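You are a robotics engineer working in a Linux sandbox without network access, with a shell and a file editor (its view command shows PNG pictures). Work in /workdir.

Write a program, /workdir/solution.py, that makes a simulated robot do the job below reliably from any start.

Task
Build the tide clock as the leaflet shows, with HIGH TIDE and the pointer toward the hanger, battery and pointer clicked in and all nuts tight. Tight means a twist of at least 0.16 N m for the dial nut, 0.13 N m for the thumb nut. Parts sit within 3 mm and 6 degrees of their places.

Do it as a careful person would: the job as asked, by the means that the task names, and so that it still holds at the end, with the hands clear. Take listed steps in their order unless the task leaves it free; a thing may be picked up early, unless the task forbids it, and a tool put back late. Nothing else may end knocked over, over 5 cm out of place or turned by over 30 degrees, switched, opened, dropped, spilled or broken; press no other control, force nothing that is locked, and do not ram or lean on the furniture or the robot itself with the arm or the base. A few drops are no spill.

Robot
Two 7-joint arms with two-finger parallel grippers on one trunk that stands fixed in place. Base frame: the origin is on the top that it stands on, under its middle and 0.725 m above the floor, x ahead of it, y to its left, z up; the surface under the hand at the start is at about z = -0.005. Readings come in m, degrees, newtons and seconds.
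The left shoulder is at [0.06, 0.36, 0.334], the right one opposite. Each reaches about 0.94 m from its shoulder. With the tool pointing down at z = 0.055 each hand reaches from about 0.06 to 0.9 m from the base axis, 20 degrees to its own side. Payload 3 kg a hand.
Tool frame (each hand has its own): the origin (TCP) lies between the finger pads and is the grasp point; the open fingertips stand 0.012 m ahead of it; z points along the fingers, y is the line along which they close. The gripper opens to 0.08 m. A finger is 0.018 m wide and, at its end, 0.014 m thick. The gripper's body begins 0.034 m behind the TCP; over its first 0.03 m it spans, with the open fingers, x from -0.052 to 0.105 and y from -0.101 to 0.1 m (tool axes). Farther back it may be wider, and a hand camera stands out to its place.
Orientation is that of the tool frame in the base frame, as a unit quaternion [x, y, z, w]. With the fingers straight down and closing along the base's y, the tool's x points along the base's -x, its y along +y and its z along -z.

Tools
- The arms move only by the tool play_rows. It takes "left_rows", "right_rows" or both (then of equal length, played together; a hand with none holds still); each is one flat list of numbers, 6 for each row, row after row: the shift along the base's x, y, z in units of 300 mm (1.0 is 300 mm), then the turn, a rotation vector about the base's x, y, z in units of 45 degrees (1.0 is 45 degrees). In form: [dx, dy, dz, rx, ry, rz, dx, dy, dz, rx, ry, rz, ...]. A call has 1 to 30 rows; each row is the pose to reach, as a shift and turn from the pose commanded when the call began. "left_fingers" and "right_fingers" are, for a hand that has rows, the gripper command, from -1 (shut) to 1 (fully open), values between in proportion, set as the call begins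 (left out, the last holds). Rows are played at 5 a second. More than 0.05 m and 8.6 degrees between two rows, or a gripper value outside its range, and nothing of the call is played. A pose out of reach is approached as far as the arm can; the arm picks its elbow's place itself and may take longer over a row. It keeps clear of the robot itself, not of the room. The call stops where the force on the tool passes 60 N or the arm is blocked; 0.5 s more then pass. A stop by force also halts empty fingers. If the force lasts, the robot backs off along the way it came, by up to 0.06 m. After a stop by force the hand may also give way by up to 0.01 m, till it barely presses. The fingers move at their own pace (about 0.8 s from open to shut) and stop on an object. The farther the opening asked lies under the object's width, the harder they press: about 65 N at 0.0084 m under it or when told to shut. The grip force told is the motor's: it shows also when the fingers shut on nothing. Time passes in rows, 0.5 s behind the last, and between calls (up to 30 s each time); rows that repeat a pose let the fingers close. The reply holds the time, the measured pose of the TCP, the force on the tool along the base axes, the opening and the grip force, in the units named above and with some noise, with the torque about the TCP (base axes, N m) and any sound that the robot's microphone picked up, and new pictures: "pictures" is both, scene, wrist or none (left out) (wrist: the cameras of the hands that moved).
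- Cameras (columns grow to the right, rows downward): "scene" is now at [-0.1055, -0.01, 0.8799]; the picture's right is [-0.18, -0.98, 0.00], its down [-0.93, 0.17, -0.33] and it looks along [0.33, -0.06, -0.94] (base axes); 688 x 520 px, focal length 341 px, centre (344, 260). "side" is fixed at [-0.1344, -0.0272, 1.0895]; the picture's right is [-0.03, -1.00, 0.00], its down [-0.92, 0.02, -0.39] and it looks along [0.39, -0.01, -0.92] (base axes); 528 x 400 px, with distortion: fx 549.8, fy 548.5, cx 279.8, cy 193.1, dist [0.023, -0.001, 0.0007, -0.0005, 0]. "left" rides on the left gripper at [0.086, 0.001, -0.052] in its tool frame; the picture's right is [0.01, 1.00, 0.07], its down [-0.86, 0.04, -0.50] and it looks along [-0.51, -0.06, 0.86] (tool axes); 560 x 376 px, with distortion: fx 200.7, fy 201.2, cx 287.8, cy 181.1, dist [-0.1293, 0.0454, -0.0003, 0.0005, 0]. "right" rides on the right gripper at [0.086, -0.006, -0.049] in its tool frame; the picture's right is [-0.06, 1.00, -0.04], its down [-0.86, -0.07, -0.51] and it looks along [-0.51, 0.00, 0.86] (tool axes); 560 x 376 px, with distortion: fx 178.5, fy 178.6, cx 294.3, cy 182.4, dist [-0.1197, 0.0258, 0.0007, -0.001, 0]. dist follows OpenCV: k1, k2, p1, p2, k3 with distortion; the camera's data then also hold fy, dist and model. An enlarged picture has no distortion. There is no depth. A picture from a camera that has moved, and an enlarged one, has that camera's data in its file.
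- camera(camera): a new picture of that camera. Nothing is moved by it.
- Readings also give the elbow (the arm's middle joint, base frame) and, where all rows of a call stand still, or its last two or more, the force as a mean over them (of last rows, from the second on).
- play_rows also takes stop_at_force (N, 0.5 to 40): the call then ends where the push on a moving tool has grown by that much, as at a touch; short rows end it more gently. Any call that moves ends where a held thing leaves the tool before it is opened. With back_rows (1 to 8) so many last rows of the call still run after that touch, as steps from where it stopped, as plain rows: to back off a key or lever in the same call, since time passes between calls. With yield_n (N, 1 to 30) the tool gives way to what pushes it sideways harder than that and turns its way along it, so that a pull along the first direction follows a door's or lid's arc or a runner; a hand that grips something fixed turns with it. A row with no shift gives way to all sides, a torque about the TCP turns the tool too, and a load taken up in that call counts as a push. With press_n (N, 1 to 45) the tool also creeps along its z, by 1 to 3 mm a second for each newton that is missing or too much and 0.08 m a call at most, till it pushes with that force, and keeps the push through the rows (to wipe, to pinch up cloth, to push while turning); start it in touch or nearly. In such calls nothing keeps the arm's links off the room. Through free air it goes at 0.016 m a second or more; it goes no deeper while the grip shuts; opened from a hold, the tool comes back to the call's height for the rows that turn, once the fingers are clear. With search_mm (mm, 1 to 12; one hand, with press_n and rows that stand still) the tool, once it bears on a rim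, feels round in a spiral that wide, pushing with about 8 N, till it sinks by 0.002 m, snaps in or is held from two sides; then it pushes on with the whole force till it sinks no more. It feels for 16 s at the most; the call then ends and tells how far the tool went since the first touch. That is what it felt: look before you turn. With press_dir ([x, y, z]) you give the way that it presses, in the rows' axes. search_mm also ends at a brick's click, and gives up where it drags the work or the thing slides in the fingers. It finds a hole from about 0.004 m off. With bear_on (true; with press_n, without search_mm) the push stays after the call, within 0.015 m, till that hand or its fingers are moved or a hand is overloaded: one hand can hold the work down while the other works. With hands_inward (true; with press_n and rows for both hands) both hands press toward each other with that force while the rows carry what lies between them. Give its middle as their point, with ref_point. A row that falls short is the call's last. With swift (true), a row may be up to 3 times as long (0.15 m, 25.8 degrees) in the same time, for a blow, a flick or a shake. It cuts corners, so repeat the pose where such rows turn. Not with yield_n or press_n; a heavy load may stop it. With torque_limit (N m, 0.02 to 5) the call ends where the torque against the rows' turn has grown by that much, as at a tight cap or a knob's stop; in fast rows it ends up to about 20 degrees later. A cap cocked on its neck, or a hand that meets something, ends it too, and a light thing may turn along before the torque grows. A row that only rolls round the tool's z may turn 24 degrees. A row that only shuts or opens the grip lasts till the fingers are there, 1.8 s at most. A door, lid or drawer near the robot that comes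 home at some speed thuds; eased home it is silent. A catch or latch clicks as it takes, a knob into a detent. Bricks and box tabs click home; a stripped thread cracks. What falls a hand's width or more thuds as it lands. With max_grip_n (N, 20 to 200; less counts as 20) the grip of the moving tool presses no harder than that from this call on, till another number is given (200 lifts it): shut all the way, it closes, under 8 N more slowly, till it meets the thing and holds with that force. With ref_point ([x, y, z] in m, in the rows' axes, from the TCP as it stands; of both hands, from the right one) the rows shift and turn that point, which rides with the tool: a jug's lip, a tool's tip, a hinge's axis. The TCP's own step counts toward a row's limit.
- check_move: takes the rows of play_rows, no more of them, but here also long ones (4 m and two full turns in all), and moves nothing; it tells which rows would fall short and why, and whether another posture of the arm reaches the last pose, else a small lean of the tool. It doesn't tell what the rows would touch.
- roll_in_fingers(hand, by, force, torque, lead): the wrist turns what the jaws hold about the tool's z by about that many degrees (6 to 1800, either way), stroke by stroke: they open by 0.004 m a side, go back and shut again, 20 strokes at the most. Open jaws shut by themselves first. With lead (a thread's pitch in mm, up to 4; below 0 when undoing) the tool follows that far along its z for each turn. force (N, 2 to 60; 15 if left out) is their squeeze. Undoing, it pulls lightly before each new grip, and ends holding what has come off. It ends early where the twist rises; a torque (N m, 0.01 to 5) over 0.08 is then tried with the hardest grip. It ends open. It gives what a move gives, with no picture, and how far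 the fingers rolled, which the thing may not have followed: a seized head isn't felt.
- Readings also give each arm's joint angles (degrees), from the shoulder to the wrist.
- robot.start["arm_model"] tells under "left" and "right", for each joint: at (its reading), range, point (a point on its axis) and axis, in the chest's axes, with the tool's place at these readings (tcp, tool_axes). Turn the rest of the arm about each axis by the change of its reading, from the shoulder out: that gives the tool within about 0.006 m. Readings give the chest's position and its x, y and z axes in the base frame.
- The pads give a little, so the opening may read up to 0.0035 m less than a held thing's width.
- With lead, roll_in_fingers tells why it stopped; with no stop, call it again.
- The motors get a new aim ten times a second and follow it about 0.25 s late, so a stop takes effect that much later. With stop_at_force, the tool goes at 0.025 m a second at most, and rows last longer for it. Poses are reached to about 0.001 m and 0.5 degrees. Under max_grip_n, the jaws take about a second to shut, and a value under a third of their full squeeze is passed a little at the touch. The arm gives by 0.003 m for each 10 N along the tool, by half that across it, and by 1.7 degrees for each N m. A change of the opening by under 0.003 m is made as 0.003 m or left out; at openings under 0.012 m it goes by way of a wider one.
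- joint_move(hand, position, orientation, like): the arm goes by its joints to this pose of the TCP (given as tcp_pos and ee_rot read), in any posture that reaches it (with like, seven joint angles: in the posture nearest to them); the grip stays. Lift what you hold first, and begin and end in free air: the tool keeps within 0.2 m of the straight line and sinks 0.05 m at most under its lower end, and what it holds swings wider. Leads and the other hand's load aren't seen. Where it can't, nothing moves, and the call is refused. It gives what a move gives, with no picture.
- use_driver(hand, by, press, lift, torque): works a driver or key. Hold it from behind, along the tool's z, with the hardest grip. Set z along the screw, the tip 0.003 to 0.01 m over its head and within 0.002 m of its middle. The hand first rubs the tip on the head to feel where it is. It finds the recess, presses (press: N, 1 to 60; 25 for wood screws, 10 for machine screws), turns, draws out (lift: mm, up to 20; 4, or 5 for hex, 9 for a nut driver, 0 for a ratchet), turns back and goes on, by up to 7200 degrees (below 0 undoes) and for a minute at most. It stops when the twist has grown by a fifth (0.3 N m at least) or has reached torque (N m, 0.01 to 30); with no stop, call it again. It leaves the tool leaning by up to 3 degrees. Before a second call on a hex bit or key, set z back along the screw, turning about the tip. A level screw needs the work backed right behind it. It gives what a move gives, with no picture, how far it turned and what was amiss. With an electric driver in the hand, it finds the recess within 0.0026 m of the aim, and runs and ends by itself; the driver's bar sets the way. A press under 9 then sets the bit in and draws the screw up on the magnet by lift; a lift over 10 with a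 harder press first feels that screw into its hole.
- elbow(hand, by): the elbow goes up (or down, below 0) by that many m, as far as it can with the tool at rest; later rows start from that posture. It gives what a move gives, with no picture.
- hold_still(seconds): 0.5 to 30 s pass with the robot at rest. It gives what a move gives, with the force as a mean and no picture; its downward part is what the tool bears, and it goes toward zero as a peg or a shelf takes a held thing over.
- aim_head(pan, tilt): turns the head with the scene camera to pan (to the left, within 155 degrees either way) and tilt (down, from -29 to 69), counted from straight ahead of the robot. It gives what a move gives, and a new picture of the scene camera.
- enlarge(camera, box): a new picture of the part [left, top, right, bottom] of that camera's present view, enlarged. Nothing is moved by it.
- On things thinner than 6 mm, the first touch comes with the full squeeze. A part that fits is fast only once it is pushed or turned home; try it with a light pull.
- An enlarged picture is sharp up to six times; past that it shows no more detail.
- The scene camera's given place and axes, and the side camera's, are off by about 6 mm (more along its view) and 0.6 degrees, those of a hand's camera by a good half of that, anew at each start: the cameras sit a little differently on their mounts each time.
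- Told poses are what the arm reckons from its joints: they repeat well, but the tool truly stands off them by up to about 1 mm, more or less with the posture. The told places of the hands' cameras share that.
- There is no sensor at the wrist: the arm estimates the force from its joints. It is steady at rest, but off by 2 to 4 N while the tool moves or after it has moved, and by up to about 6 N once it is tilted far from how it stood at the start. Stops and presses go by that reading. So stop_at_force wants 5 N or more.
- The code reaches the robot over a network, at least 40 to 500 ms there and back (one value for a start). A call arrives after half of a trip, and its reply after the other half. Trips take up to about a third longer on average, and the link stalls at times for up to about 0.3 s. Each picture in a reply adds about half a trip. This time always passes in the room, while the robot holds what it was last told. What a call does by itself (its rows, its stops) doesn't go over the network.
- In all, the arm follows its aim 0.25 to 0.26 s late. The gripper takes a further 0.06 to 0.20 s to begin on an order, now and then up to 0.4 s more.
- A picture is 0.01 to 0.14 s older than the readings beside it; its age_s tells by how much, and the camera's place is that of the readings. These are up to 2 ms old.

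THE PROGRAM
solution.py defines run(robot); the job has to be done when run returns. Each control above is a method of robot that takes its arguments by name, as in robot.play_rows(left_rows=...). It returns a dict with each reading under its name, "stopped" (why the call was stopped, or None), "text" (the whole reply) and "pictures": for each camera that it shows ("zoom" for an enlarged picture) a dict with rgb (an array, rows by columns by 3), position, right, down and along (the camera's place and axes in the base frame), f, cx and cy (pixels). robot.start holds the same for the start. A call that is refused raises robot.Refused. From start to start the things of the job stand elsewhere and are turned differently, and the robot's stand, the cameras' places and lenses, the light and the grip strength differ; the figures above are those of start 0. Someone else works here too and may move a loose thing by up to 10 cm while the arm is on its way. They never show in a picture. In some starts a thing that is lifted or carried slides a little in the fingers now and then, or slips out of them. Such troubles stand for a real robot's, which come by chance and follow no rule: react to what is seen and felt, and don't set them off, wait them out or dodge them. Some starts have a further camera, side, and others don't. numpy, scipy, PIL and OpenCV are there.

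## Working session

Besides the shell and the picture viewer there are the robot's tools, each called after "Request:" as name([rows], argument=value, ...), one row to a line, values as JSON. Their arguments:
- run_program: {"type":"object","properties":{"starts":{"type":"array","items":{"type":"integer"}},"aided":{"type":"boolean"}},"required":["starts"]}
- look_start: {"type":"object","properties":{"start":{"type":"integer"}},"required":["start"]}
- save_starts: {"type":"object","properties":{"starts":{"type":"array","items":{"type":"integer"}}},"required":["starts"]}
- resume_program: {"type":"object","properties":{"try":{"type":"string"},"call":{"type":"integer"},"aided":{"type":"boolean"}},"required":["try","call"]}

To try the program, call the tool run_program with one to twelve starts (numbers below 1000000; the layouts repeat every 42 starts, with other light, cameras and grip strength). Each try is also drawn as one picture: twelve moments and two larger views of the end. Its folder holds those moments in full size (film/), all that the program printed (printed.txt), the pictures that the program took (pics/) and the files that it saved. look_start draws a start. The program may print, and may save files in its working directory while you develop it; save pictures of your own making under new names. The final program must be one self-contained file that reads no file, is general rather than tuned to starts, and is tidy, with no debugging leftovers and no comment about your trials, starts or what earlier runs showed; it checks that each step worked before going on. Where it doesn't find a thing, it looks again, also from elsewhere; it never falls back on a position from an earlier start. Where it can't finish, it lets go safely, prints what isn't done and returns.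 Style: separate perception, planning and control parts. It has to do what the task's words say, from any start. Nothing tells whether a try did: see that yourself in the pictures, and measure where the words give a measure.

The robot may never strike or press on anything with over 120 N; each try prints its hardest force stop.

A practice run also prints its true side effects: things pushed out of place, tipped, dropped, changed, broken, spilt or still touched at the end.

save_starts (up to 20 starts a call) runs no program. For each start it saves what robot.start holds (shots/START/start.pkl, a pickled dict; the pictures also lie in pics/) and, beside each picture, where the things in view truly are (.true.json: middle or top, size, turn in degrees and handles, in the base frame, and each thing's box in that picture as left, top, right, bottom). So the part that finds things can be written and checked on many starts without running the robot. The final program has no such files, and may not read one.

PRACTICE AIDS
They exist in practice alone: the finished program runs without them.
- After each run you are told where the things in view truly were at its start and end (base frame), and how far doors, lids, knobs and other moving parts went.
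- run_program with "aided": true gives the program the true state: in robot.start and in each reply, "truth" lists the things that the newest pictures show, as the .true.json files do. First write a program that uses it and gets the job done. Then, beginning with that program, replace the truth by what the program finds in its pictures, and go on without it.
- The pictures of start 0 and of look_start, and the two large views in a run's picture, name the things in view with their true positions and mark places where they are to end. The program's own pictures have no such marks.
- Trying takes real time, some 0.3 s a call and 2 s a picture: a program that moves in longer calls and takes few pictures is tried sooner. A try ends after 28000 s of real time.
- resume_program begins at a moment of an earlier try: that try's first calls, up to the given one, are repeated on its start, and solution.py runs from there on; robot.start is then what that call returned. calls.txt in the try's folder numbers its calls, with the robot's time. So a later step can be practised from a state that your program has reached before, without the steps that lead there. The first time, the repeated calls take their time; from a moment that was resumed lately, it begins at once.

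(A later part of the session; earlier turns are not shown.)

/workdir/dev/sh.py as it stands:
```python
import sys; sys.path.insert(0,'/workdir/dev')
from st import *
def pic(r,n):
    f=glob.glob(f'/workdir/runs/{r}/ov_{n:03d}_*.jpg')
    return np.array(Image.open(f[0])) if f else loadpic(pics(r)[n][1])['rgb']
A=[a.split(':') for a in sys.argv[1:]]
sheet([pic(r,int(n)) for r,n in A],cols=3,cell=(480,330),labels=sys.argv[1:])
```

Request:
run_program(starts=[109,77,78,79,80,82,83,58], aided=true)

```text
start 109: the program ran to its end; ended at 1138 s after 971 calls; force stops 0; side effects: none; picture: runs/049_start109/film.png
truly, at the start (base frame, m): wooden clock case middle [0.264, 0.03, 0.029], turned 91.0 degrees; clock movement middle [0.372, 0.184, 0.019], turned 93.0 degrees; tide dial middle [0.501, 0.292, 0.0], turned 22.0 degrees; porthole ring middle [0.442, -0.221, 0.004], turned -74.0 degrees; clock battery middle [0.252, -0.162, 0.001], turned 140.0 degrees; dial nut middle [0.189, -0.094, -0.002], turned -55.0 degrees; clock pointer middle [0.248, 0.232, 0.001], turned 169.0 degrees; thumb nut middle [0.27, -0.343, 0.001], turned 115.0 degrees; thumb nut middle [0.361, -0.399, 0.001], turned 156.0 degrees; leaflet middle [0.657, -0.003, 0.124], turned -90.0 degrees
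truly, at the end (base frame, m): wooden clock case middle [0.27, 0.024, 0.029], turned -24.0 degrees; clock movement middle [0.259, 0.0, 0.026], turned -24.0 degrees; tide dial middle [0.262, 0.004, 0.035], turned -24.0 degrees; porthole ring middle [0.261, 0.004, 0.04], turned 155.0 degrees; clock battery middle [0.252, -0.016, 0.02], turned -24.0 degrees; dial nut middle [0.261, 0.004, 0.036], turned -175.0 degrees; clock pointer middle [0.268, 0.02, 0.049], turned -24.0 degrees; thumb nut middle [0.328, -0.026, 0.057], turned 21.0 degrees; thumb nut middle [0.195, 0.034, 0.057], turned 174.0 degrees
[190] Setback: the dial nut is no longer under the hand
[411] Setback: the right hand did not get through: stopped in row 6 (right hand): the held thing left the tool; the commanded pose is now the measured one
[448] Setback: the fingers met something above the pointer
[971] The tide clock is built.

start 77: the program ran to its end; ended at 982 s after 710 calls; force stops 0; side effects: none; picture: runs/049_start77/film.png
truly, at the start (base frame, m): wooden clock case middle [0.329, 0.069, 0.031], turned -75.0 degrees; clock movement middle [0.479, 0.379, 0.022], turned 89.0 degrees; tide dial middle [0.411, -0.136, 0.004], turned -151.0 degrees; porthole ring middle [0.441, 0.247, 0.008], turned -76.0 degrees; clock battery middle [0.239, 0.284, 0.006], turned -93.0 degrees; dial nut middle [0.086, -0.215, 0.003], turned 166.0 degrees; clock pointer middle [0.174, -0.246, 0.005], turned -78.0 degrees; thumb nut middle [0.301, -0.298, 0.005], turned -49.0 degrees; thumb nut middle [0.502, 0.082, 0.005], turned 105.0 degrees; leaflet middle [0.666, 0.034, 0.142], turned -97.0 degrees
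truly, at the end (base frame, m): wooden clock case middle [0.329, 0.069, 0.031], turned -76.0 degrees; clock movement middle [0.305, 0.063, 0.028], turned -76.0 degrees; tide dial middle [0.411, -0.136, 0.004], turned -151.0 degrees; porthole ring middle [0.441, 0.247, 0.008], turned -76.0 degrees; clock battery middle [0.456, -0.004, 0.024], turned -42.0 degrees; dial nut middle [0.086, -0.215, 0.003], turned 166.0 degrees; clock pointer middle [0.174, -0.246, 0.005], turned -78.0 degrees; thumb nut middle [0.301, -0.298, 0.005], turned -49.0 degrees; thumb nut middle [0.502, 0.082, 0.005], turned 105.0 degrees
[140] Setback: the right hand was stopped on its way up: stopped in row 4 (right hand): the held thing left the tool; the commanded pose is now the measured one
[190] Setback: the battery does not show where it was seen
[272] Setback: the battery is not in its place
[359] Setback: the battery does not show where it was seen
[441] Setback: the battery is not in its place
[530] Setback: the battery does not show where it was seen
[612] Setback: the battery is not in its place
[702] Setback: the battery does not show where it was seen
[710] Not done: battery, dial, dial nut, pointer, ring, first thumb nut, second thumb nut

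start 78: the program ran to its end; ended at 956 s after 820 calls; force stops 0; side effects: none; picture: runs/049_start78/film.png
truly, at the start (base frame, m): wooden clock case middle [0.372, 0.023, 0.027], turned 163.0 degrees; clock movement middle [0.186, 0.025, 0.017], turned -80.0 degrees; tide dial middle [0.341, 0.284, -0.002], turned -16.0 degrees; porthole ring middle [0.513, -0.329, 0.002], turned -92.0 degrees; clock battery middle [0.164, 0.257, 0.0], turned -63.0 degrees; dial nut middle [0.149, -0.084, -0.003], turned 148.0 degrees; clock pointer middle [0.176, -0.251, -0.001], turned -61.0 degrees; thumb nut middle [0.223, -0.188, -0.001], turned 143.0 degrees; thumb nut middle [0.404, -0.137, -0.001], turned 48.0 degrees; leaflet middle [0.597, 0.094, 0.123], turned -78.0 degrees
truly, at the end (base frame, m): wooden clock case middle [0.364, 0.033, 0.027], turned 126.0 degrees; clock movement middle [0.385, 0.048, 0.024], turned 126.0 degrees; tide dial middle [0.382, 0.045, 0.033], turned 127.0 degrees; porthole ring middle [0.382, 0.045, 0.038], turned -54.0 degrees; clock battery middle [0.399, 0.058, 0.018], turned 127.0 degrees; dial nut middle [0.381, 0.045, 0.035], turned 59.0 degrees; clock pointer middle [0.367, 0.035, 0.047], turned 126.0 degrees; thumb nut middle [0.425, -0.013, 0.055], turned 89.0 degrees; thumb nut middle [0.338, 0.104, 0.055], turned -37.0 degrees
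[438] Setback: the ring is no longer under the hand
[820] The tide clock is built.

start 79: the program ran to its end; ended at 1272 s after 976 calls; force stops 0; side effects: none; picture: runs/049_start79/film.png
truly, at the start (base frame, m): wooden clock case middle [0.392, -0.057, 0.029], turned 179.0 degrees; clock movement middle [0.193, 0.074, 0.02], turned 93.0 degrees; tide dial middle [0.466, 0.241, 0.001], turned 48.0 degrees; porthole ring middle [0.303, -0.235, 0.005], turned -83.0 degrees; clock battery middle [0.221, 0.179, 0.002], turned -77.0 degrees; dial nut middle [0.212, -0.404, 0.0], turned -176.0 degrees; clock pointer middle [0.281, -0.481, 0.002], turned -141.0 degrees; thumb nut middle [0.116, -0.051, 0.002], turned 167.0 degrees; thumb nut middle [0.088, -0.206, 0.002], turned 120.0 degrees; leaflet middle [0.633, -0.081, 0.13], turned -100.0 degrees
truly, at the end (base frame, m): wooden clock case middle [0.4, -0.033, 0.029], turned 105.0 degrees; clock movement middle [0.425, -0.026, 0.026], turned 105.0 degrees; tide dial middle [0.421, -0.027, 0.035], turned 106.0 degrees; porthole ring middle [0.422, -0.027, 0.04], turned -75.0 degrees; clock battery middle [0.442, -0.022, 0.021], turned 104.0 degrees; dial nut middle [0.421, -0.027, 0.036], turned 44.0 degrees; clock pointer middle [0.404, -0.032, 0.049], turned 106.0 degrees; thumb nut middle [0.402, 0.041, 0.056], turned -25.0 degrees; thumb nut middle [0.44, -0.095, 0.056], turned -53.0 degrees
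[48] Setback: the movement is no longer under the hand
[976] The tide clock is built.

start 80: the program ran to its end; ended at 921 s after 891 calls; force stops 0; side effects: none; picture: runs/049_start80/film.png
truly, at the start (base frame, m): wooden clock case middle [0.379, -0.003, 0.03], turned -90.0 degrees; clock movement middle [0.177, 0.182, 0.021], turned -81.0 degrees; tide dial middle [0.343, 0.257, 0.003], turned 135.0 degrees; porthole ring middle [0.566, -0.241, 0.007], turned 97.0 degrees; clock battery middle [0.299, -0.293, 0.004], turned 122.0 degrees; dial nut middle [0.191, -0.055, 0.002], turned 48.0 degrees; clock pointer middle [0.22, 0.262, 0.004], turned 166.0 degrees; thumb nut middle [0.437, -0.378, 0.004], turned -46.0 degrees; thumb nut middle [0.291, -0.169, 0.004], turned 132.0 degrees; leaflet middle [0.631, 0.094, 0.128], turned -88.0 degrees
truly, at the end (base frame, m): wooden clock case middle [0.397, -0.036, 0.03], turned 162.0 degrees; clock movement middle [0.405, -0.012, 0.028], turned 163.0 degrees; tide dial middle [0.404, -0.015, 0.036], turned 163.0 degrees; porthole ring middle [0.404, -0.015, 0.041], turned -18.0 degrees; clock battery middle [0.41, 0.004, 0.023], turned 163.0 degrees; dial nut middle [0.404, -0.016, 0.038], turned 117.0 degrees; clock pointer middle [0.399, -0.032, 0.05], turned 163.0 degrees; thumb nut middle [0.47, -0.036, 0.057], turned 135.0 degrees; thumb nut middle [0.338, 0.005, 0.057], turned -156.0 degrees
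[486] Setback: the thumb nut is no longer under the hand
[891] The tide clock is built.

start 82: the program ran to its end; ended at 901 s after 845 calls; force stops 0; side effects: none; picture: runs/049_start82/film.png
truly, at the start (base frame, m): wooden clock case middle [0.379, 0.035, 0.024], turned -92.0 degrees; clock movement middle [0.387, 0.281, 0.016], turned 75.0 degrees; tide dial middle [0.522, 0.293, -0.002], turned -11.0 degrees; porthole ring middle [0.339, -0.352, 0.001], turned 89.0 degrees; clock battery middle [0.304, 0.265, -0.001], turned -68.0 degrees; dial nut middle [0.151, -0.147, -0.004], turned -152.0 degrees; clock pointer middle [-0.001, -0.111, -0.002], turned 95.0 degrees; thumb nut middle [0.271, -0.081, -0.002], turned 3.0 degrees; thumb nut middle [0.338, -0.094, -0.002], turned -36.0 degrees; leaflet middle [0.621, -0.028, 0.135], turned -101.0 degrees
truly, at the end (base frame, m): wooden clock case middle [0.362, 0.026, 0.024], turned -137.0 degrees; clock movement middle [0.346, 0.044, 0.022], turned -137.0 degrees; tide dial middle [0.349, 0.042, 0.03], turned -137.0 degrees; porthole ring middle [0.348, 0.041, 0.035], turned 42.0 degrees; clock battery middle [0.335, 0.057, 0.017], turned -137.0 degrees; dial nut middle [0.349, 0.041, 0.032], turned 69.0 degrees; clock pointer middle [0.36, 0.029, 0.044], turned -137.0 degrees; thumb nut middle [0.298, -0.005, 0.05], turned 142.0 degrees; thumb nut middle [0.398, 0.088, 0.051], turned -118.0 degrees
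[845] The tide clock is built.

start 83: the program ran to its end; ended at 858 s after 857 calls; force stops 0; side effects: none; picture: runs/049_start83/film.png
truly, at the start (base frame, m): wooden clock case middle [0.379, 0.066, 0.027], turned -107.0 degrees; clock movement middle [0.141, 0.062, 0.019], turned -23.0 degrees; tide dial middle [0.384, 0.259, 0.001], turned 10.0 degrees; porthole ring middle [0.396, -0.164, 0.004], turned 125.0 degrees; clock battery middle [0.275, 0.25, 0.002], turned -84.0 degrees; dial nut middle [0.12, -0.01, -0.001], turned -107.0 degrees; clock pointer middle [0.245, -0.245, 0.001], turned 13.0 degrees; thumb nut middle [0.239, -0.164, 0.001], turned -180.0 degrees; thumb nut middle [0.167, -0.083, 0.001], turned 68.0 degrees; leaflet middle [0.606, 0.055, 0.129], turned -88.0 degrees
truly, at the end (base frame, m): wooden clock case middle [0.354, 0.07, 0.027], turned -162.0 degrees; clock movement middle [0.347, 0.094, 0.025], turned -162.0 degrees; tide dial middle [0.347, 0.09, 0.033], turned -161.0 degrees; porthole ring middle [0.347, 0.091, 0.038], turned 18.0 degrees; clock battery middle [0.341, 0.11, 0.02], turned -162.0 degrees; dial nut middle [0.348, 0.091, 0.035], turned 56.0 degrees; clock pointer middle [0.353, 0.075, 0.047], turned -162.0 degrees; thumb nut middle [0.283, 0.069, 0.054], turned 57.0 degrees; thumb nut middle [0.412, 0.111, 0.054], turned -22.0 degrees
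[857] The tide clock is built.

start 58: the program ran to its end; ended at 1198 s after 875 calls; force stops 0; side effects: none; picture: runs/049_start58/film.png
truly, at the start (base frame, m): wooden clock case middle [0.383, 0.004, 0.028], turned 103.0 degrees; clock movement middle [0.093, 0.123, 0.018], turned 86.0 degrees; tide dial middle [0.366, 0.225, -0.001], turned 116.0 degrees; porthole ring middle [0.4, -0.257, 0.003], turned -4.0 degrees; clock battery middle [0.15, 0.144, 0.0], turned -73.0 degrees; dial nut middle [0.224, -0.124, -0.002], turned 108.0 degrees; clock pointer middle [0.285, -0.438, 0.0], turned 151.0 degrees; thumb nut middle [0.305, -0.174, 0.0], turned 65.0 degrees; thumb nut middle [0.439, -0.112, 0.0], turned -155.0 degrees; leaflet middle [0.632, 0.031, 0.133], turned -76.0 degrees
truly, at the end (base frame, m): wooden clock case middle [0.399, 0.001, 0.028], turned -11.0 degrees; clock movement middle [0.394, -0.025, 0.025], turned -11.0 degrees; tide dial middle [0.395, -0.02, 0.034], turned -11.0 degrees; porthole ring middle [0.395, -0.021, 0.039], turned -11.0 degrees; clock battery middle [0.39, -0.042, 0.019], turned -12.0 degrees; dial nut middle [0.395, -0.02, 0.035], turned -8.0 degrees; clock pointer middle [0.398, -0.003, 0.048], turned -10.0 degrees; thumb nut middle [0.324, -0.006, 0.055], turned 9.0 degrees; thumb nut middle [0.466, -0.034, 0.055], turned 104.0 degrees
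[875] The tide clock is built.
```

```bash
cd /workdir; ./lg 049_start77 125 275 all | grep -v "  \. " | cut -c1-170 | head -90; python dev/sh.py 049_start77:183 049_start77:189 2>&1 | tail -1; grep -n "enlarge" runs/049_start77/log.txt | awk '{print $1,$NF}' | sed 's/.*://' | awk '$1>140 && $1<280' | tr '\n' ' '
```

```text
126  195   find_again True battery [454.1 -4.7 -1.1] yaw132.6 sc0.84 ERR[1.1 -0.7 -0.2] y-0.4 truetilt108
130  200   tell_lie battery [454.1 -4.7 -1.3] yaw132.6 d [0.0 -0.0 -0.1] sc0.77 n204 ERR[1.1 -0.7 -0.3] y-0.4 truetilt108
132  200   move right clock [-18.8   0.    4. ] 0 pitch 0.0 cost1.56
132  200 >> take  battery   real277
136  207   triangulate battery [454.1 -4.7 -1.3] yaw132.6 d [-0.0 -0.0 -0.2] sc0.69 n212 ERR[1.1 -0.7 -0.4] y-0.4 truetilt108
136  207   triangulate battery [454.1 -4.8 -1.4] yaw132.6 d [-0.0 -0.1 -0.1] sc0.81 n110 ERR[1.1 -0.8 -0.5] y-0.4 truetilt108
140  213 PRINT Setback: the right hand was stopped on its way up: stopped in row 4 (right hand): the held thing left the tool; the commanded pose is now the measured one
140  213 >> free_hands  real289
143  216 >> survey  real292
156  223   seen case [310.2 63.6 -1.1] yaw-75.9 sc0.75 ERR[1.4 -0.4 -0.1] y0.1
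156  223   seen ring [442.8 247.8 -1.1] yaw103.7 sc0.74 ERR[1.8 0.8 -0.1] y-0.3
156  223   seen dial [410.9 -139.5 -1.1] yaw-151.3 sc0.81 ERR[-0.1 -3.5 -0.1] y-0.3
156  223   seen battery [476.3 -6.1 -1.1] yaw-0.0 sc0.73 ERR[20.3 -2.1 -18.2] y42.0 truetilt90
156  223   seen pointer [153.4 -251.9 -1.1] yaw-78.8 sc0.85 ERR[-4.1 -2.4 -0.1] y-0.8
156  223   seen thumb nut [298.2 -301.1 -1.1] yaw0.0 sc0.91 ERR[-2.8 -3.1 -0.1]
156  223   seen thumb nut [505.4 80.4 -1.1] yaw0.0 sc0.87 ERR[3.4 -1.6 -0.1]
156  223   seen dial nut [82.5 -216.4 -1.1] yaw0.0 sc0.87 ERR[-3.5 -1.4 -0.1]
156  223   seen rest [340.6 353.1 -1.1] yaw82.8 sc0.85 
156  223 >> fit_part battery  real316
156  223 >> choose battery battery  real316
158  223 >> study  battery    real322
161  240   find_again False battery [476.3 -6.1 -1.1] yaw-0.0 sc0.73 ERR[20.3 -2.1 -18.2] y42.0 truetilt90
165  243   tell_lie battery [451.7 -5.8 2.3] yaw25.4 tilt4.2 d [-0.8 -1.4 0.2] sc0.10 n169 ERR[-4.3 -1.8 -14.8] y67.4 truetilt90
166  243   find_again True battery [480.2 -4.0 4.8] yaw2.7 sc0.61 ERR[24.2 -0.0 -12.3] y44.7 truetilt90
169  248   find_again False battery [480.2 -4.0 4.8] yaw2.7 sc0.61 ERR[24.2 -0.0 -12.3] y44.7 truetilt90
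173  253   tell_lie battery [486.5 -4.5 5.5] yaw-179.1 tilt4.8 d [-0.1 0.0 0.0] sc0.32 n209 ERR[30.5 -0.5 -11.6] y-137.1 truetilt90
174  253   find_again True battery [468.1 -5.7 4.8] yaw173.1 sc0.53 ERR[12.1 -1.7 -12.3] y-144.9 truetilt90
177  258   find_again False battery [468.1 -5.7 4.8] yaw173.1 sc0.53 ERR[12.1 -1.7 -12.3] y-144.9 truetilt90
181  263   tell_lie battery [463.5 -5.2 10.3] yaw-4.6 tilt4.3 d [-1.0 0.1 0.6] sc0.27 n209 ERR[7.5 -1.2 -6.8] y37.4 truetilt90
182  263   find_again True battery [475.6 -5.9 -1.1] yaw174.4 sc0.53 ERR[19.6 -1.9 -18.2] y-143.6 truetilt90
185  268   find_again False battery [475.6 -5.9 -1.1] yaw174.4 sc0.53 ERR[19.6 -1.9 -18.2] y-143.6 truetilt90
189  272   tell_lie battery [469.8 -6.6 3.9] yaw-7.2 tilt6.3 d [-1.3 0.1 1.8] sc0.27 n222 ERR[13.8 -2.6 -13.1] y34.8 truetilt90
190  272   find_again True battery [480.2 -3.6 4.8] yaw3.7 sc0.63 ERR[24.2 0.4 -12.3] y45.7 truetilt90
190  272 PRINT Setback: the battery does not show where it was seen
190  272 >> free_hands  real375
193  278 >> survey  real378
206  286   seen case [310.2 63.5 -1.1] yaw-75.8 sc0.74 ERR[1.4 -0.5 -0.1] y0.2
206  286   seen ring [442.8 247.7 -1.1] yaw103.8 sc0.70 ERR[1.8 0.7 -0.1] y-0.2
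206  286   seen dial [410.9 -139.5 -1.1] yaw-151.3 sc0.81 ERR[-0.1 -3.5 -0.1] y-0.3
206  286   seen battery [476.6 -6.2 -1.1] yaw-0.1 sc0.62 ERR[20.6 -2.2 -18.2] y41.9 truetilt90
206  286   seen pointer [153.5 -251.8 -1.1] yaw-78.9 sc0.85 ERR[-4.1 -2.3 -0.1] y-0.9
206  286   seen thumb nut [298.4 -301.4 -1.1] yaw0.0 sc0.90 ERR[-2.6 -3.4 -0.1]
206  286   seen thumb nut [505.5 80.4 -1.1] yaw0.0 sc0.87 ERR[3.5 -1.6 -0.1]
206  286   seen dial nut [82.5 -216.5 -1.1] yaw0.0 sc0.87 ERR[-3.5 -1.5 -0.1]
206  286   seen rest [340.6 353.1 -1.1] yaw82.8 sc0.86 
206  286 >> fit_part battery  real402
256  372 >> study  case   real471
259  375   find_again True case [308.8 64.0 -1.1] yaw-75.5 sc0.82 ERR[-0.1 0.0 -0.1] y0.5
260  375   track_clock case [308.9 63.9 -0.8] yaw-75.5 d [0.1 0.7 0.3] sc0.70 n539 ERR[0.0 -0.1 0.2] y0.5
260  375   track_clock case [308.8 63.9 -0.8] yaw-75.5 d [-0.0 -0.0 0.3] sc0.88 n300 ERR[0.0 -0.1 0.2] y0.5
261  375 >> study  case   real477
264  380   find_again True case [308.9 64.2 -1.1] yaw-75.6 sc0.83 ERR[0.1 0.2 -0.1] y0.4
265  380   track_clock case [308.9 64.1 -0.9] yaw-75.6 d [-0.0 -0.1 0.3] sc0.69 n559 ERR[0.1 0.1 0.1] y0.4
265  380   track_clock case [308.9 64.1 -0.9] yaw-75.6 d [0.0 -0.1 0.2] sc0.90 n293 ERR[0.1 0.1 0.1] y0.4
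266  380 >> study  case   real483
270  388   find_again True case [308.8 64.2 -1.1] yaw-75.6 sc0.84 ERR[-0.1 0.2 -0.1] y0.4
271  388   track_clock case [308.8 64.3 -0.9] yaw-75.6 d [0.0 0.1 0.2] sc0.70 n551 ERR[-0.0 0.3 0.1] y0.4
271  388   track_clock case [308.8 64.3 -0.9] yaw-75.6 d [-0.0 0.0 0.2] sc0.89 n299 ERR[-0.0 0.3 0.1] y0.4
272  388   inspect battery [284.7 56.9 14.1] yaw-75.9 d [-1.0 -0.4 -0.0] sc0.36 n102 ERR[-171.3 60.9 -3.0] y-33.9 truetilt90
272  388   inspect battery [286.9 58.3 14.3] yaw-76.0 d [-0.4 0.3 0.2] sc0.27 n102 ERR[-169.1 62.3 -2.8] y-34.0 truetilt90
272  388   inspect battery [284.5 59.1 14.1] yaw-76.1 d [-1.2 0.9 -0.0] sc0.34 n99 ERR[-171.5 63.1 -3.0] y-34.1 truetilt90
272  388 PRINT Setback: the battery is not in its place
272  388 >> free_hands  real492
274  392 >> survey  real494
KeyError: 183
149 scene 150 scene 151 scene 152 scene 153 scene 154 scene 155 scene 156 scene 161 left 165 left 166 left 169 left 173 left 174 left 177 left 181 left 182 left 185 left 189 left 190 left 199 scene 200 scene 201 scene 202 scene 203 scene 204 scene 205 scene 206 scene 209 left 212 left 225 right 229 right 238 left 241 left 252 right 256 right 259 right 260 right 261 right 264 right 265 right 266 right 270 right 271 right 272 right 
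```

```bash
cd /workdir && ./lg 049_start77 66 126 all | grep -v "  \. " | grep -E "move|>> (take|set|fit)|PRINT|triang" | cut -c1-150; Q=0 W=190 ./lf 049_start77 136 143; python dev/sh.py 049_start77:136 049_start77:161 049_start77:165 049_start77:166 049_start77:209 049_start77:252; sed -n 1,91p src/f_perch.py; grep -n "def draw_battery" -A14 src/c_models.py
```

```text
 67   96   inspect movement [309.0 63.3 5.7] yaw-76.0 d [0.2 -0.1 0.7] sc0.74 n179 ERR[0.1 -0.7 1.7] y0.0
 67   96 >> fit_part battery  real154
105  160   move right table [0. 0. 4.] 90 pitch 0 cost0.00
105  160 >> take  battery   real229
109  168   triangulate battery [239.3 285.4 -1.2] yaw-92.8 d [-0.0 0.1 -0.0] sc0.66 n195 ERR[0.3 1.4 -0.2] y0.2 truetilt134
109  168   triangulate battery [239.2 285.4 -1.2] yaw-92.8 d [-0.1 0.0 -0.1] sc0.79 n96 ERR[0.2 1.4 -0.3] y0.2 truetilt134
113  174 >> set_down    real242
136  207   triangulate battery [454.1 -4.7 -1.3] yaw132.6 d [-0.0 -0.0 -0.2] sc0.69 n212 ERR[1.1 -0.7 -0.4] y-0.4 truetilt108
136  207   triangulate battery [454.1 -4.8 -1.4] yaw132.6 d [-0.0 -0.1 -0.1] sc0.81 n110 ERR[1.1 -0.8 -0.5] y-0.4 truetilt108
137  208   . r 1 [466.6 -18.5 30.8] F [-1.6 -0.5 -0.9] Tz 0.17 w22.9 q [66, 33, -22, 128, 30, 24, 66] 
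138  210   . r 7 [467.0 -18.0 14.5] F [-2.6 -0.4 -0.2] Tz 0.13 w22.9 q [64, 35, -21, 127, 31, 23, 65] 
139  211   . r 1 [466.9 -18.0 14.4] F [-2.7 -0.4 -0.1] Tz 0.15 w12.1 q [64, 35, -21, 127, 31, 23, 65] 
140  213   . r 4 [466.4 -18.6 93.2] F [-3.0 -1.2 0.5] Tz -0.07 w0.0 q [72, 24, -30, 130, 24, 30, 71] stopped in row 4 (right hand): the held thing left the tool
140  213 PRINT Setback: the right hand was stopped on its way up: stopped in row 4 (right hand): the held thing left the tool
140  213 >> free_hands  real289
141  214   . r 1 [466.5 -18.6 93.0] F [-2.7 -1.2 0.5] Tz -0.08 w0.0 q [72, 24, -30, 130, 24, 30, 71] 
142  215   . r 1 [466.5 -18.6 92.9] F [-2.7 -1.5 0.5] Tz -0.09 w18.0 q [72, 24, -30, 130, 24, 30, 71] 
143  216   . r 1 [466.2 -19.0 109.8] F [-2.1 -0.7 -1.4] Tz -0.22 w18.0 q [73, 22, -32, 131, 21, 32, 72] 
143  216 >> survey  real292
# ======================================================================================
# Perception: finding a part that has fallen onto other things
# ======================================================================================

ANY_LEAN = np.vstack([np.zeros(3), *(around(8 * k, 0, 6 * k) for k in range(1, 5))])
LEANS = {DIAL: ANY_LEAN, RING: ANY_LEAN, MOVEMENT: ANY_LEAN,
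         BATTERY: lattice(0, range(-32, 33, 8), 0), POINTER: lattice(range(-16, 25, 8), 0, 0)}
HOPS = np.diag([3 * MM, 3 * MM, 4 * MM, 4, 4, 0, 0])[:5]


class Ground:
    """A map of how high the table and the things on it stand."""

    def __init__(self, level, bodies):
        heights = np.full((1000, 1000), level, np.float32)
        chunks = [body.to_room(chunk) for body in bodies for chunk in body.shape.chunks]
        for corners in sorted(chunks, key=lambda corners: corners[:, 2].max()):
            cv2.fillConvexPoly(heights, cv2.convexHull(self.cells(corners)), corners[:, 2].max())
        self.heights = cv2.dilate(heights, np.ones((2, 2), np.uint8))

    @staticmethod
    def cells(points):
        return np.clip((points[..., :2] + 1) * 500, 0, 999).astype(np.int32)

    def bear(self, sole, places):
        """Some places, each at the height where the points of a sole round it first touch."""
        cells = self.cells(places[:, None] + sole)
        return np.c_[places[:, :2], (self.heights[cells[..., 1], cells[..., 0]] - sole[:, 2]).max(axis=1)]


def sole_of(shape, size):
    """Points all over the underside of a shape, in metres."""
    points = lattice(np.arange(-80, 81, 4), np.arange(-80, 81, 4), (1, 12))
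    return (points[shape.distance(points, 1) < 0] - UP) * size * MM


def perches(lie, places, ground, size):
    """The orientations in which a thing may come to rest at some places, each with the points where it then stands.

    A wide, round part may also have slid down the side of what would bear it.
    """
    sole, wide = sole_of(lie.shape, size), lie in (DIAL, RING)
    sinkings = lattice(0, 0, (0, 7, 14, 21) if wide else 0) * MM
    for yaw in [0] if wide else np.arange(0, max(lie.symmetry, 1), 10):
        turns = [turn((0, 0, yaw)) @ turn(lean) for lean in LEANS.get(lie, ANY_LEAN[:1])]
        points = np.array([ground.bear(sole @ R.T, places) for R in turns])
        stable = points[..., 2] < points[..., 2].min(axis=0) + (10 if wide else 1.5) * MM
        yield from ((R, (at[low] - sinkings[:, None]).reshape(-1, 3)) for R, at, low in zip(turns, points, stable) if low.any())


def spun(body, colours):
    """A body turned about its own axis to where its colours and its edges agree best with a picture."""
    paints = [paint for paint in body.shape.paints if "table" not in paint[0]]

    def agreement(turned):
        tilted = [(colour, points @ turned.pose.R.T) for colour, points in paints]
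        return colours.match(tilted, body.pose.p[None], 0, body.size)[0] * support(turned, colours.view)[0]

    return max((body.swung(angle, axis=body.pose.R[:, 2]) for angle in range(0, 360, 2)), key=agreement)


def rough_perches(kind, colours, views, ground, size, place, span):
    """The likeliest bodies of a thing that lies anyhow within a span of a place."""
    blur = np.clip(kind.shape.radius / 20, 1.5, 3) * MM
    places = ground.bear(sole_of(kind.shape, size), patch(place, span, 1.3 * blur))
    likeness = np.max([colours.match(kind.shape.paints[:1], places - UP * sunk * kind.shape.radius * MM, 0, size)
                       for sunk in (0, 0.2, 0.4)], axis=0)
    places, trials = places[likeness > max(0.5, np.sort(likeness)[-2000:][0] - 1e-3)], []
    for lie in (kind, *kind.tipped) if len(places) else ():
        for R, points in perches(lie, places, ground, size):
            body = Body(lie.shape, Pose(points[len(points) // 2], R), size)
            evidence = sum(support(body, view, points - body.pose.p, blur) for view in views)
            trials.append((evidence.max(), body.at(Pose(points[evidence.argmax()], R))))
    return [body for _, body in sorted(trials, key=lambda trial: -trial[0])[:20]]


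def spot_perched(kind, colours, from_aside, ground, likely, place, span):
    """The best sighting, in two views, of a thing that lies as a likely body or else anyhow within a span of a place."""
    views, free = [colours.view, from_aside], freedom(z=5 * MM, tilt=1.5 if kind in NUTS else 5, yaw=5)

    def best_of(bodies):
        return max((fit(body, views, free, reach=reach) for body in bodies for reach in (SIGHT_REACH, (4, *SIGHT_REACH))),
                   key=Fit.share)

    found = best_of([likely, *rough_perches(kind, colours, views, ground, likely.size, place, span)])
    for _ in range(2):
        body = spun(found.body, colours) if kind.symmetry else found.body
        found = best_of([body, *(body.nudged(side * hop) for hop in HOPS for side in SIDES)])
    return Thing(kind, found.body, found.score(), perched=True)


43:def draw_battery():
44-    shape = Shape().barrel(7, -24.8, 24.8, 7).rod((-24, 0, 7), (24, 0, 7), 7, 24)
45-    for x in (-25, 11, 25):
46-        shape.hoop(7, (x, 0, 7), 28)
47-    return (shape.paint("blue", around(3.5, 7, 6)).paint("table", around(34, 7))
48-            .paint("blue", lattice((-21, -14, -7, 6), (-4, 4), 7)).paint("not blue", lattice((-32, 19), (-3, 3), 7))
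49-            .paint("not table", lattice((17, 20), (-3, 0, 3), 7)))
50-
51-
52-def draw_dial():
53-    shape = Shape().tube(60, 63, 0, 12).tube(4.2, 63, 0, 3)
54-    shape.circle(63, 12, 72).circle(60, 12, 72).circle(63, 0, 36).circle(4.2, 3, 16)
55-    for a in SIDES:
56-        shape.line((a * 7, 0, 3), (a * 46, 0, 3), 14, telling=True)
57-    half = lattice((-36, -24, 24, 36), (3, 16, 21), 3)
```

View /tmp/m1.png

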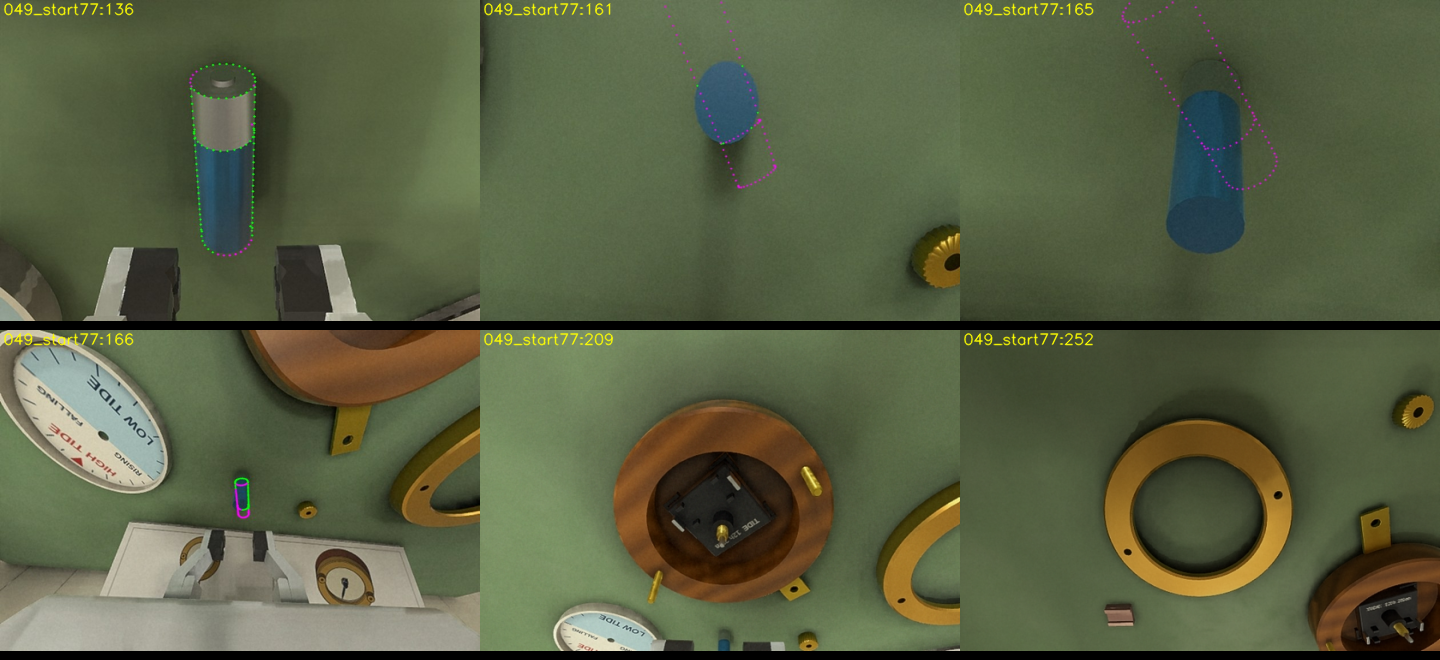

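```bash
cd /workdir && sed -n 1,118p src/b_shape.py; grep -n "def draw_nut" -A16 src/c_models.py; cat dev/t30.py
```

```text
# ======================================================================================
# Part models
# ======================================================================================

def around(radius, z, count=12):
    a = (np.arange(count) + 0.5) * 2 * np.pi / count
    return np.c_[radius * np.cos(a), radius * np.sin(a), np.full(count, z)]


def lattice(xs, ys, zs):
    return np.stack(np.meshgrid(xs, ys, zs, indexing="ij"), axis=-1).reshape(-1, 3).astype(float)


def patch(centre, span, spacing):
    ticks = np.arange(-span, span + spacing / 2, spacing)
    return lattice(ticks, ticks, 0) + centre


class Shape:
    """The drawing of a thing: samples of its edges and round outlines, of its colours, and its solids.

    Telling edges are the few that set the thing apart from a turned or a similar one.
    """

    def __init__(self):
        self.points = np.zeros((0, 3))
        self.tangents = np.zeros((0, 3))
        self.offsets = np.zeros(0)
        self.telling = np.zeros(0, bool)
        self.tubes = []
        self.boxes = []
        self.paints = []

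    def _add(self, points, tangents, offset, telling):
        self.points = np.vstack([self.points, points])
        self.tangents = np.vstack([self.tangents, np.broadcast_to(tangents, points.shape)])
        self.offsets = np.r_[self.offsets, np.broadcast_to(offset, len(points))]
        self.telling = np.r_[self.telling, np.broadcast_to(telling, len(points))]
        return self

    def circle(self, radius, z, count, at=(0, 0), telling=False):
        return self._add(around(radius, z, count) + (*at, 0), np.cross(UP, around(1, 0, count)), 0.0, telling)

    def hoop(self, radius, centre, count):
        """A circle about the x axis."""
        spokes = np.roll(around(1, 0, count), 1, axis=1)
        return self._add(radius * spokes + centre, np.cross((1, 0, 0), spokes), 0.0, False)

    def line(self, a, b, count, offset=0.0, telling=False):
        a, b = vec(*a), vec(*b)
        return self._add(a + np.outer((np.arange(count) + 0.5) / count, b - a), unit(b - a), offset, telling)

    def rod(self, a, b, radius, count, telling=False):
        """Both flanks of a cylinder, which lie wherever the line of sight grazes it."""
        return self.line(a, b, count, radius, telling).line(a, b, count, -radius, telling)

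    def ball(self, radius, z, count):
        """The outline of a ball on the z axis."""
        return self._add(np.tile(UP * z, (count, 1)), around(1, 0, count), radius, False)

    def tube(self, inner, outer, low, high, at=(0, 0)):
        self.tubes.append((at[0], at[1], inner, outer, low, high))
        return self

    def box(self, corner, opposite):
        self.boxes.append((np.minimum(corner, opposite), np.maximum(corner, opposite)))
        return self

    def barrel(self, radius, low, high, z):
        """A solid cylinder along the x axis, at a height."""
        for wide, tall in radius * np.array([(0.9, 0.36), (0.69, 0.69), (0.36, 0.9)]):
            self.box((low, -wide, z - tall), (high, wide, z + tall))
        return self

    def paint(self, colour, *points):
        """Notes where a colour shows. The first two paints of a shape must hold however it is turned."""
        self.paints.append((colour, np.vstack(points)))
        return self

    def join(self, other, offset=(0, 0, 0), yaw=0.0):
        """Takes in the solids and, as plain ones, the edges of another shape, which may be turned by a few degrees."""
        pose, (x, y, z) = Pose.upright(offset, yaw), offset
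        self.tubes += [(a + x, b + y, inner, outer, low + z, high + z) for a, b, inner, outer, low, high in other.tubes]
        self.boxes += [(low + offset, high + offset) for low, high in other.boxes]
        return self._add(pose.apply(other.points), other.tangents @ pose.R.T, other.offsets, False)

    def outline(self, eye):
        return self.points + unit(np.cross(self.tangents, eye - self.points)) * self.offsets[:, None]

    @cached_property
    def radius(self):
        return max([math.hypot(a, b) + outer for a, b, _, outer, _, _ in self.tubes]
                   + [math.hypot(*np.maximum(-low, high)[:2]) for low, high in self.boxes])

    @cached_property
    def height(self):
        return max([tube[5] for tube in self.tubes] + [high[2] for _, high in self.boxes])

    @cached_property
    def chunks(self):
        """The solids as the corners of convex pieces."""
        pieces = [lattice(*zip(low, high)) for low, high in self.boxes]
        for a, b, inner, outer, low, high in self.tubes:
            rims = np.array([around(r, z, 24) + (a, b, 0) for r in (inner, outer) for z in (low, high)])
            pieces += [rims[:, [k - 1, k]] for k in range(24)] if inner else [rims]
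        return [piece.reshape(-1, 3) for piece in pieces]

    def distance(self, points, horizon):
        """A lower bound of each point's distance from the solids, below 0 inside; rough beyond the horizon."""
        result = np.maximum(np.hypot(points[..., 0], points[..., 1]) - self.radius, points[..., 2] - self.height)
        near = result < horizon
        if near.any():
            x, y, z = points[near].T
            gaps = []
            for a, b, inner, outer, low, high in self.tubes:
                r = np.hypot(x - a, y - b)
                gaps.append(np.max([r - outer, inner - r if inner else r - outer, low - z, z - high], axis=0))
            for low, high in self.boxes:
62:def draw_nut(radius, face, height, hole, colour):
63-    shape = Shape().tube(hole, radius - 0.5, 0, height - 0.5).rod((0, 0, 1), (0, 0, height - 1.5), radius, 8)
64-    shape.circle(face, height, 36).circle(hole, height, 24).circle(radius, 0.3, 24)
65-    return shape.paint(colour, around((hole + face) / 2, height)).paint("table", around(radius + 7, height / 2, 16))
66-
67-
68-def draw_tipped_nut(radius, face, height, hole, colour):
69-    """A nut that lies on its side, along x."""
70-    half, z = height / 2, 0.93 * radius
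71-    shape = Shape().barrel(radius, 0.2 - half, half - 0.2, z).rod((1 - half, 0, z), (half - 1, 0, z), radius, 8)
72-    for a in SIDES:
73-        shape.hoop(face, (a * half, 0, z), 36).hoop(hole, (a * half, 0, z), 16)
74-    return shape.paint(colour, around(half - 1, z + 2)).paint("table", around(radius + 7, z, 16))
75-
76-
77-def draw_blade(lie):
78-    """The edges of the pointer, with its drawing placed at a pose."""
import sys,glob,pickle,time; sys.path.insert(0,'/workdir')
exec(''.join(open(f).read() for f in sorted(glob.glob('/workdir/src/*.py'))))
def load(f):
    d=pickle.load(open(f,'rb')); vs=[]
    for v in d['views']:
        R=v['R']; V=View(dict(rgb=v['rgb'],position=v['p'],right=R[:,0],down=R[:,1],along=R[:,2],f=v['f'],cx=v['c'][0]+.5,cy=v['c'][1]+.5),np.zeros(6),[Body(draw_fingers(20),Pose(*p)) for p in v['fing']]); vs.append(V)
    C=Colours.__new__(Colours); C.view=vs[0]; C.maps=d['maps']; C.hidden=d['hidden']; C.screens=[]
    g=Ground.__new__(Ground); g.heights=d['ground']; kind=[k for k in KINDS if k.name==d['kind']][0]
    p,R,s=d['likely']; return kind,C,vs[1],g,Body(kind.shape,Pose(p,R),s),d['place'],d['span'],d['truth']
def draw(v,b):
    im=v.rgb.copy(); t=Trace(b,v,[])
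    if len(t.index):
        for p,q in zip(t.pixels,t.nearest_edges(.0005)[1]): cv2.circle(im,(int(p[0]),int(p[1])),1,(0,255,0) if q>.4 else (255,0,255),-1)
    return cv2.resize(im,(450,302))
if __name__=='__main__':
    ims=[]
    for a in sys.argv[1:]:
        for f in sorted(glob.glob('/workdir/runs/%s/perch_%s.pkl'%tuple(a.split(':')))):
            kind,C,v2,g,likely,place,span,tr=load(f); t0=time.time()
            t=spot_perched(kind,C,v2,g,likely,place,span); b=t.body
            c=b.to_room((b.shape.points.min(0)+b.shape.points.max(0))/2)
            x=min(tr,key=lambda x:np.linalg.norm(x['centre']-c)) if tr else None
            print(f[14:],kind.name,'span%.0f sc%.2f tilt%.0f'%(span*1e3,t.score,b.pose.tilt),x and ('true%d'%x['tilt'],np.round((c-x['centre'])*1e3).tolist(),round(wrap(b.pose.yaw-x['yaw'],kind.symmetry or 1e-9)),'off%.0f'%(flat_distance(x['centre'],place)*1e3)),'%.0fs'%(time.time()-t0))
            m=cv2.resize((C.maps[kind.shape.paints[0][0]]*255).astype(np.uint8),(450,302))
            ims.append(np.hstack([draw(C.view,b),draw(v2,b),np.dstack([m]*3)]))
    cv2.imwrite('/tmp/m1.png',np.vstack(ims[:4])[...,::-1])
```

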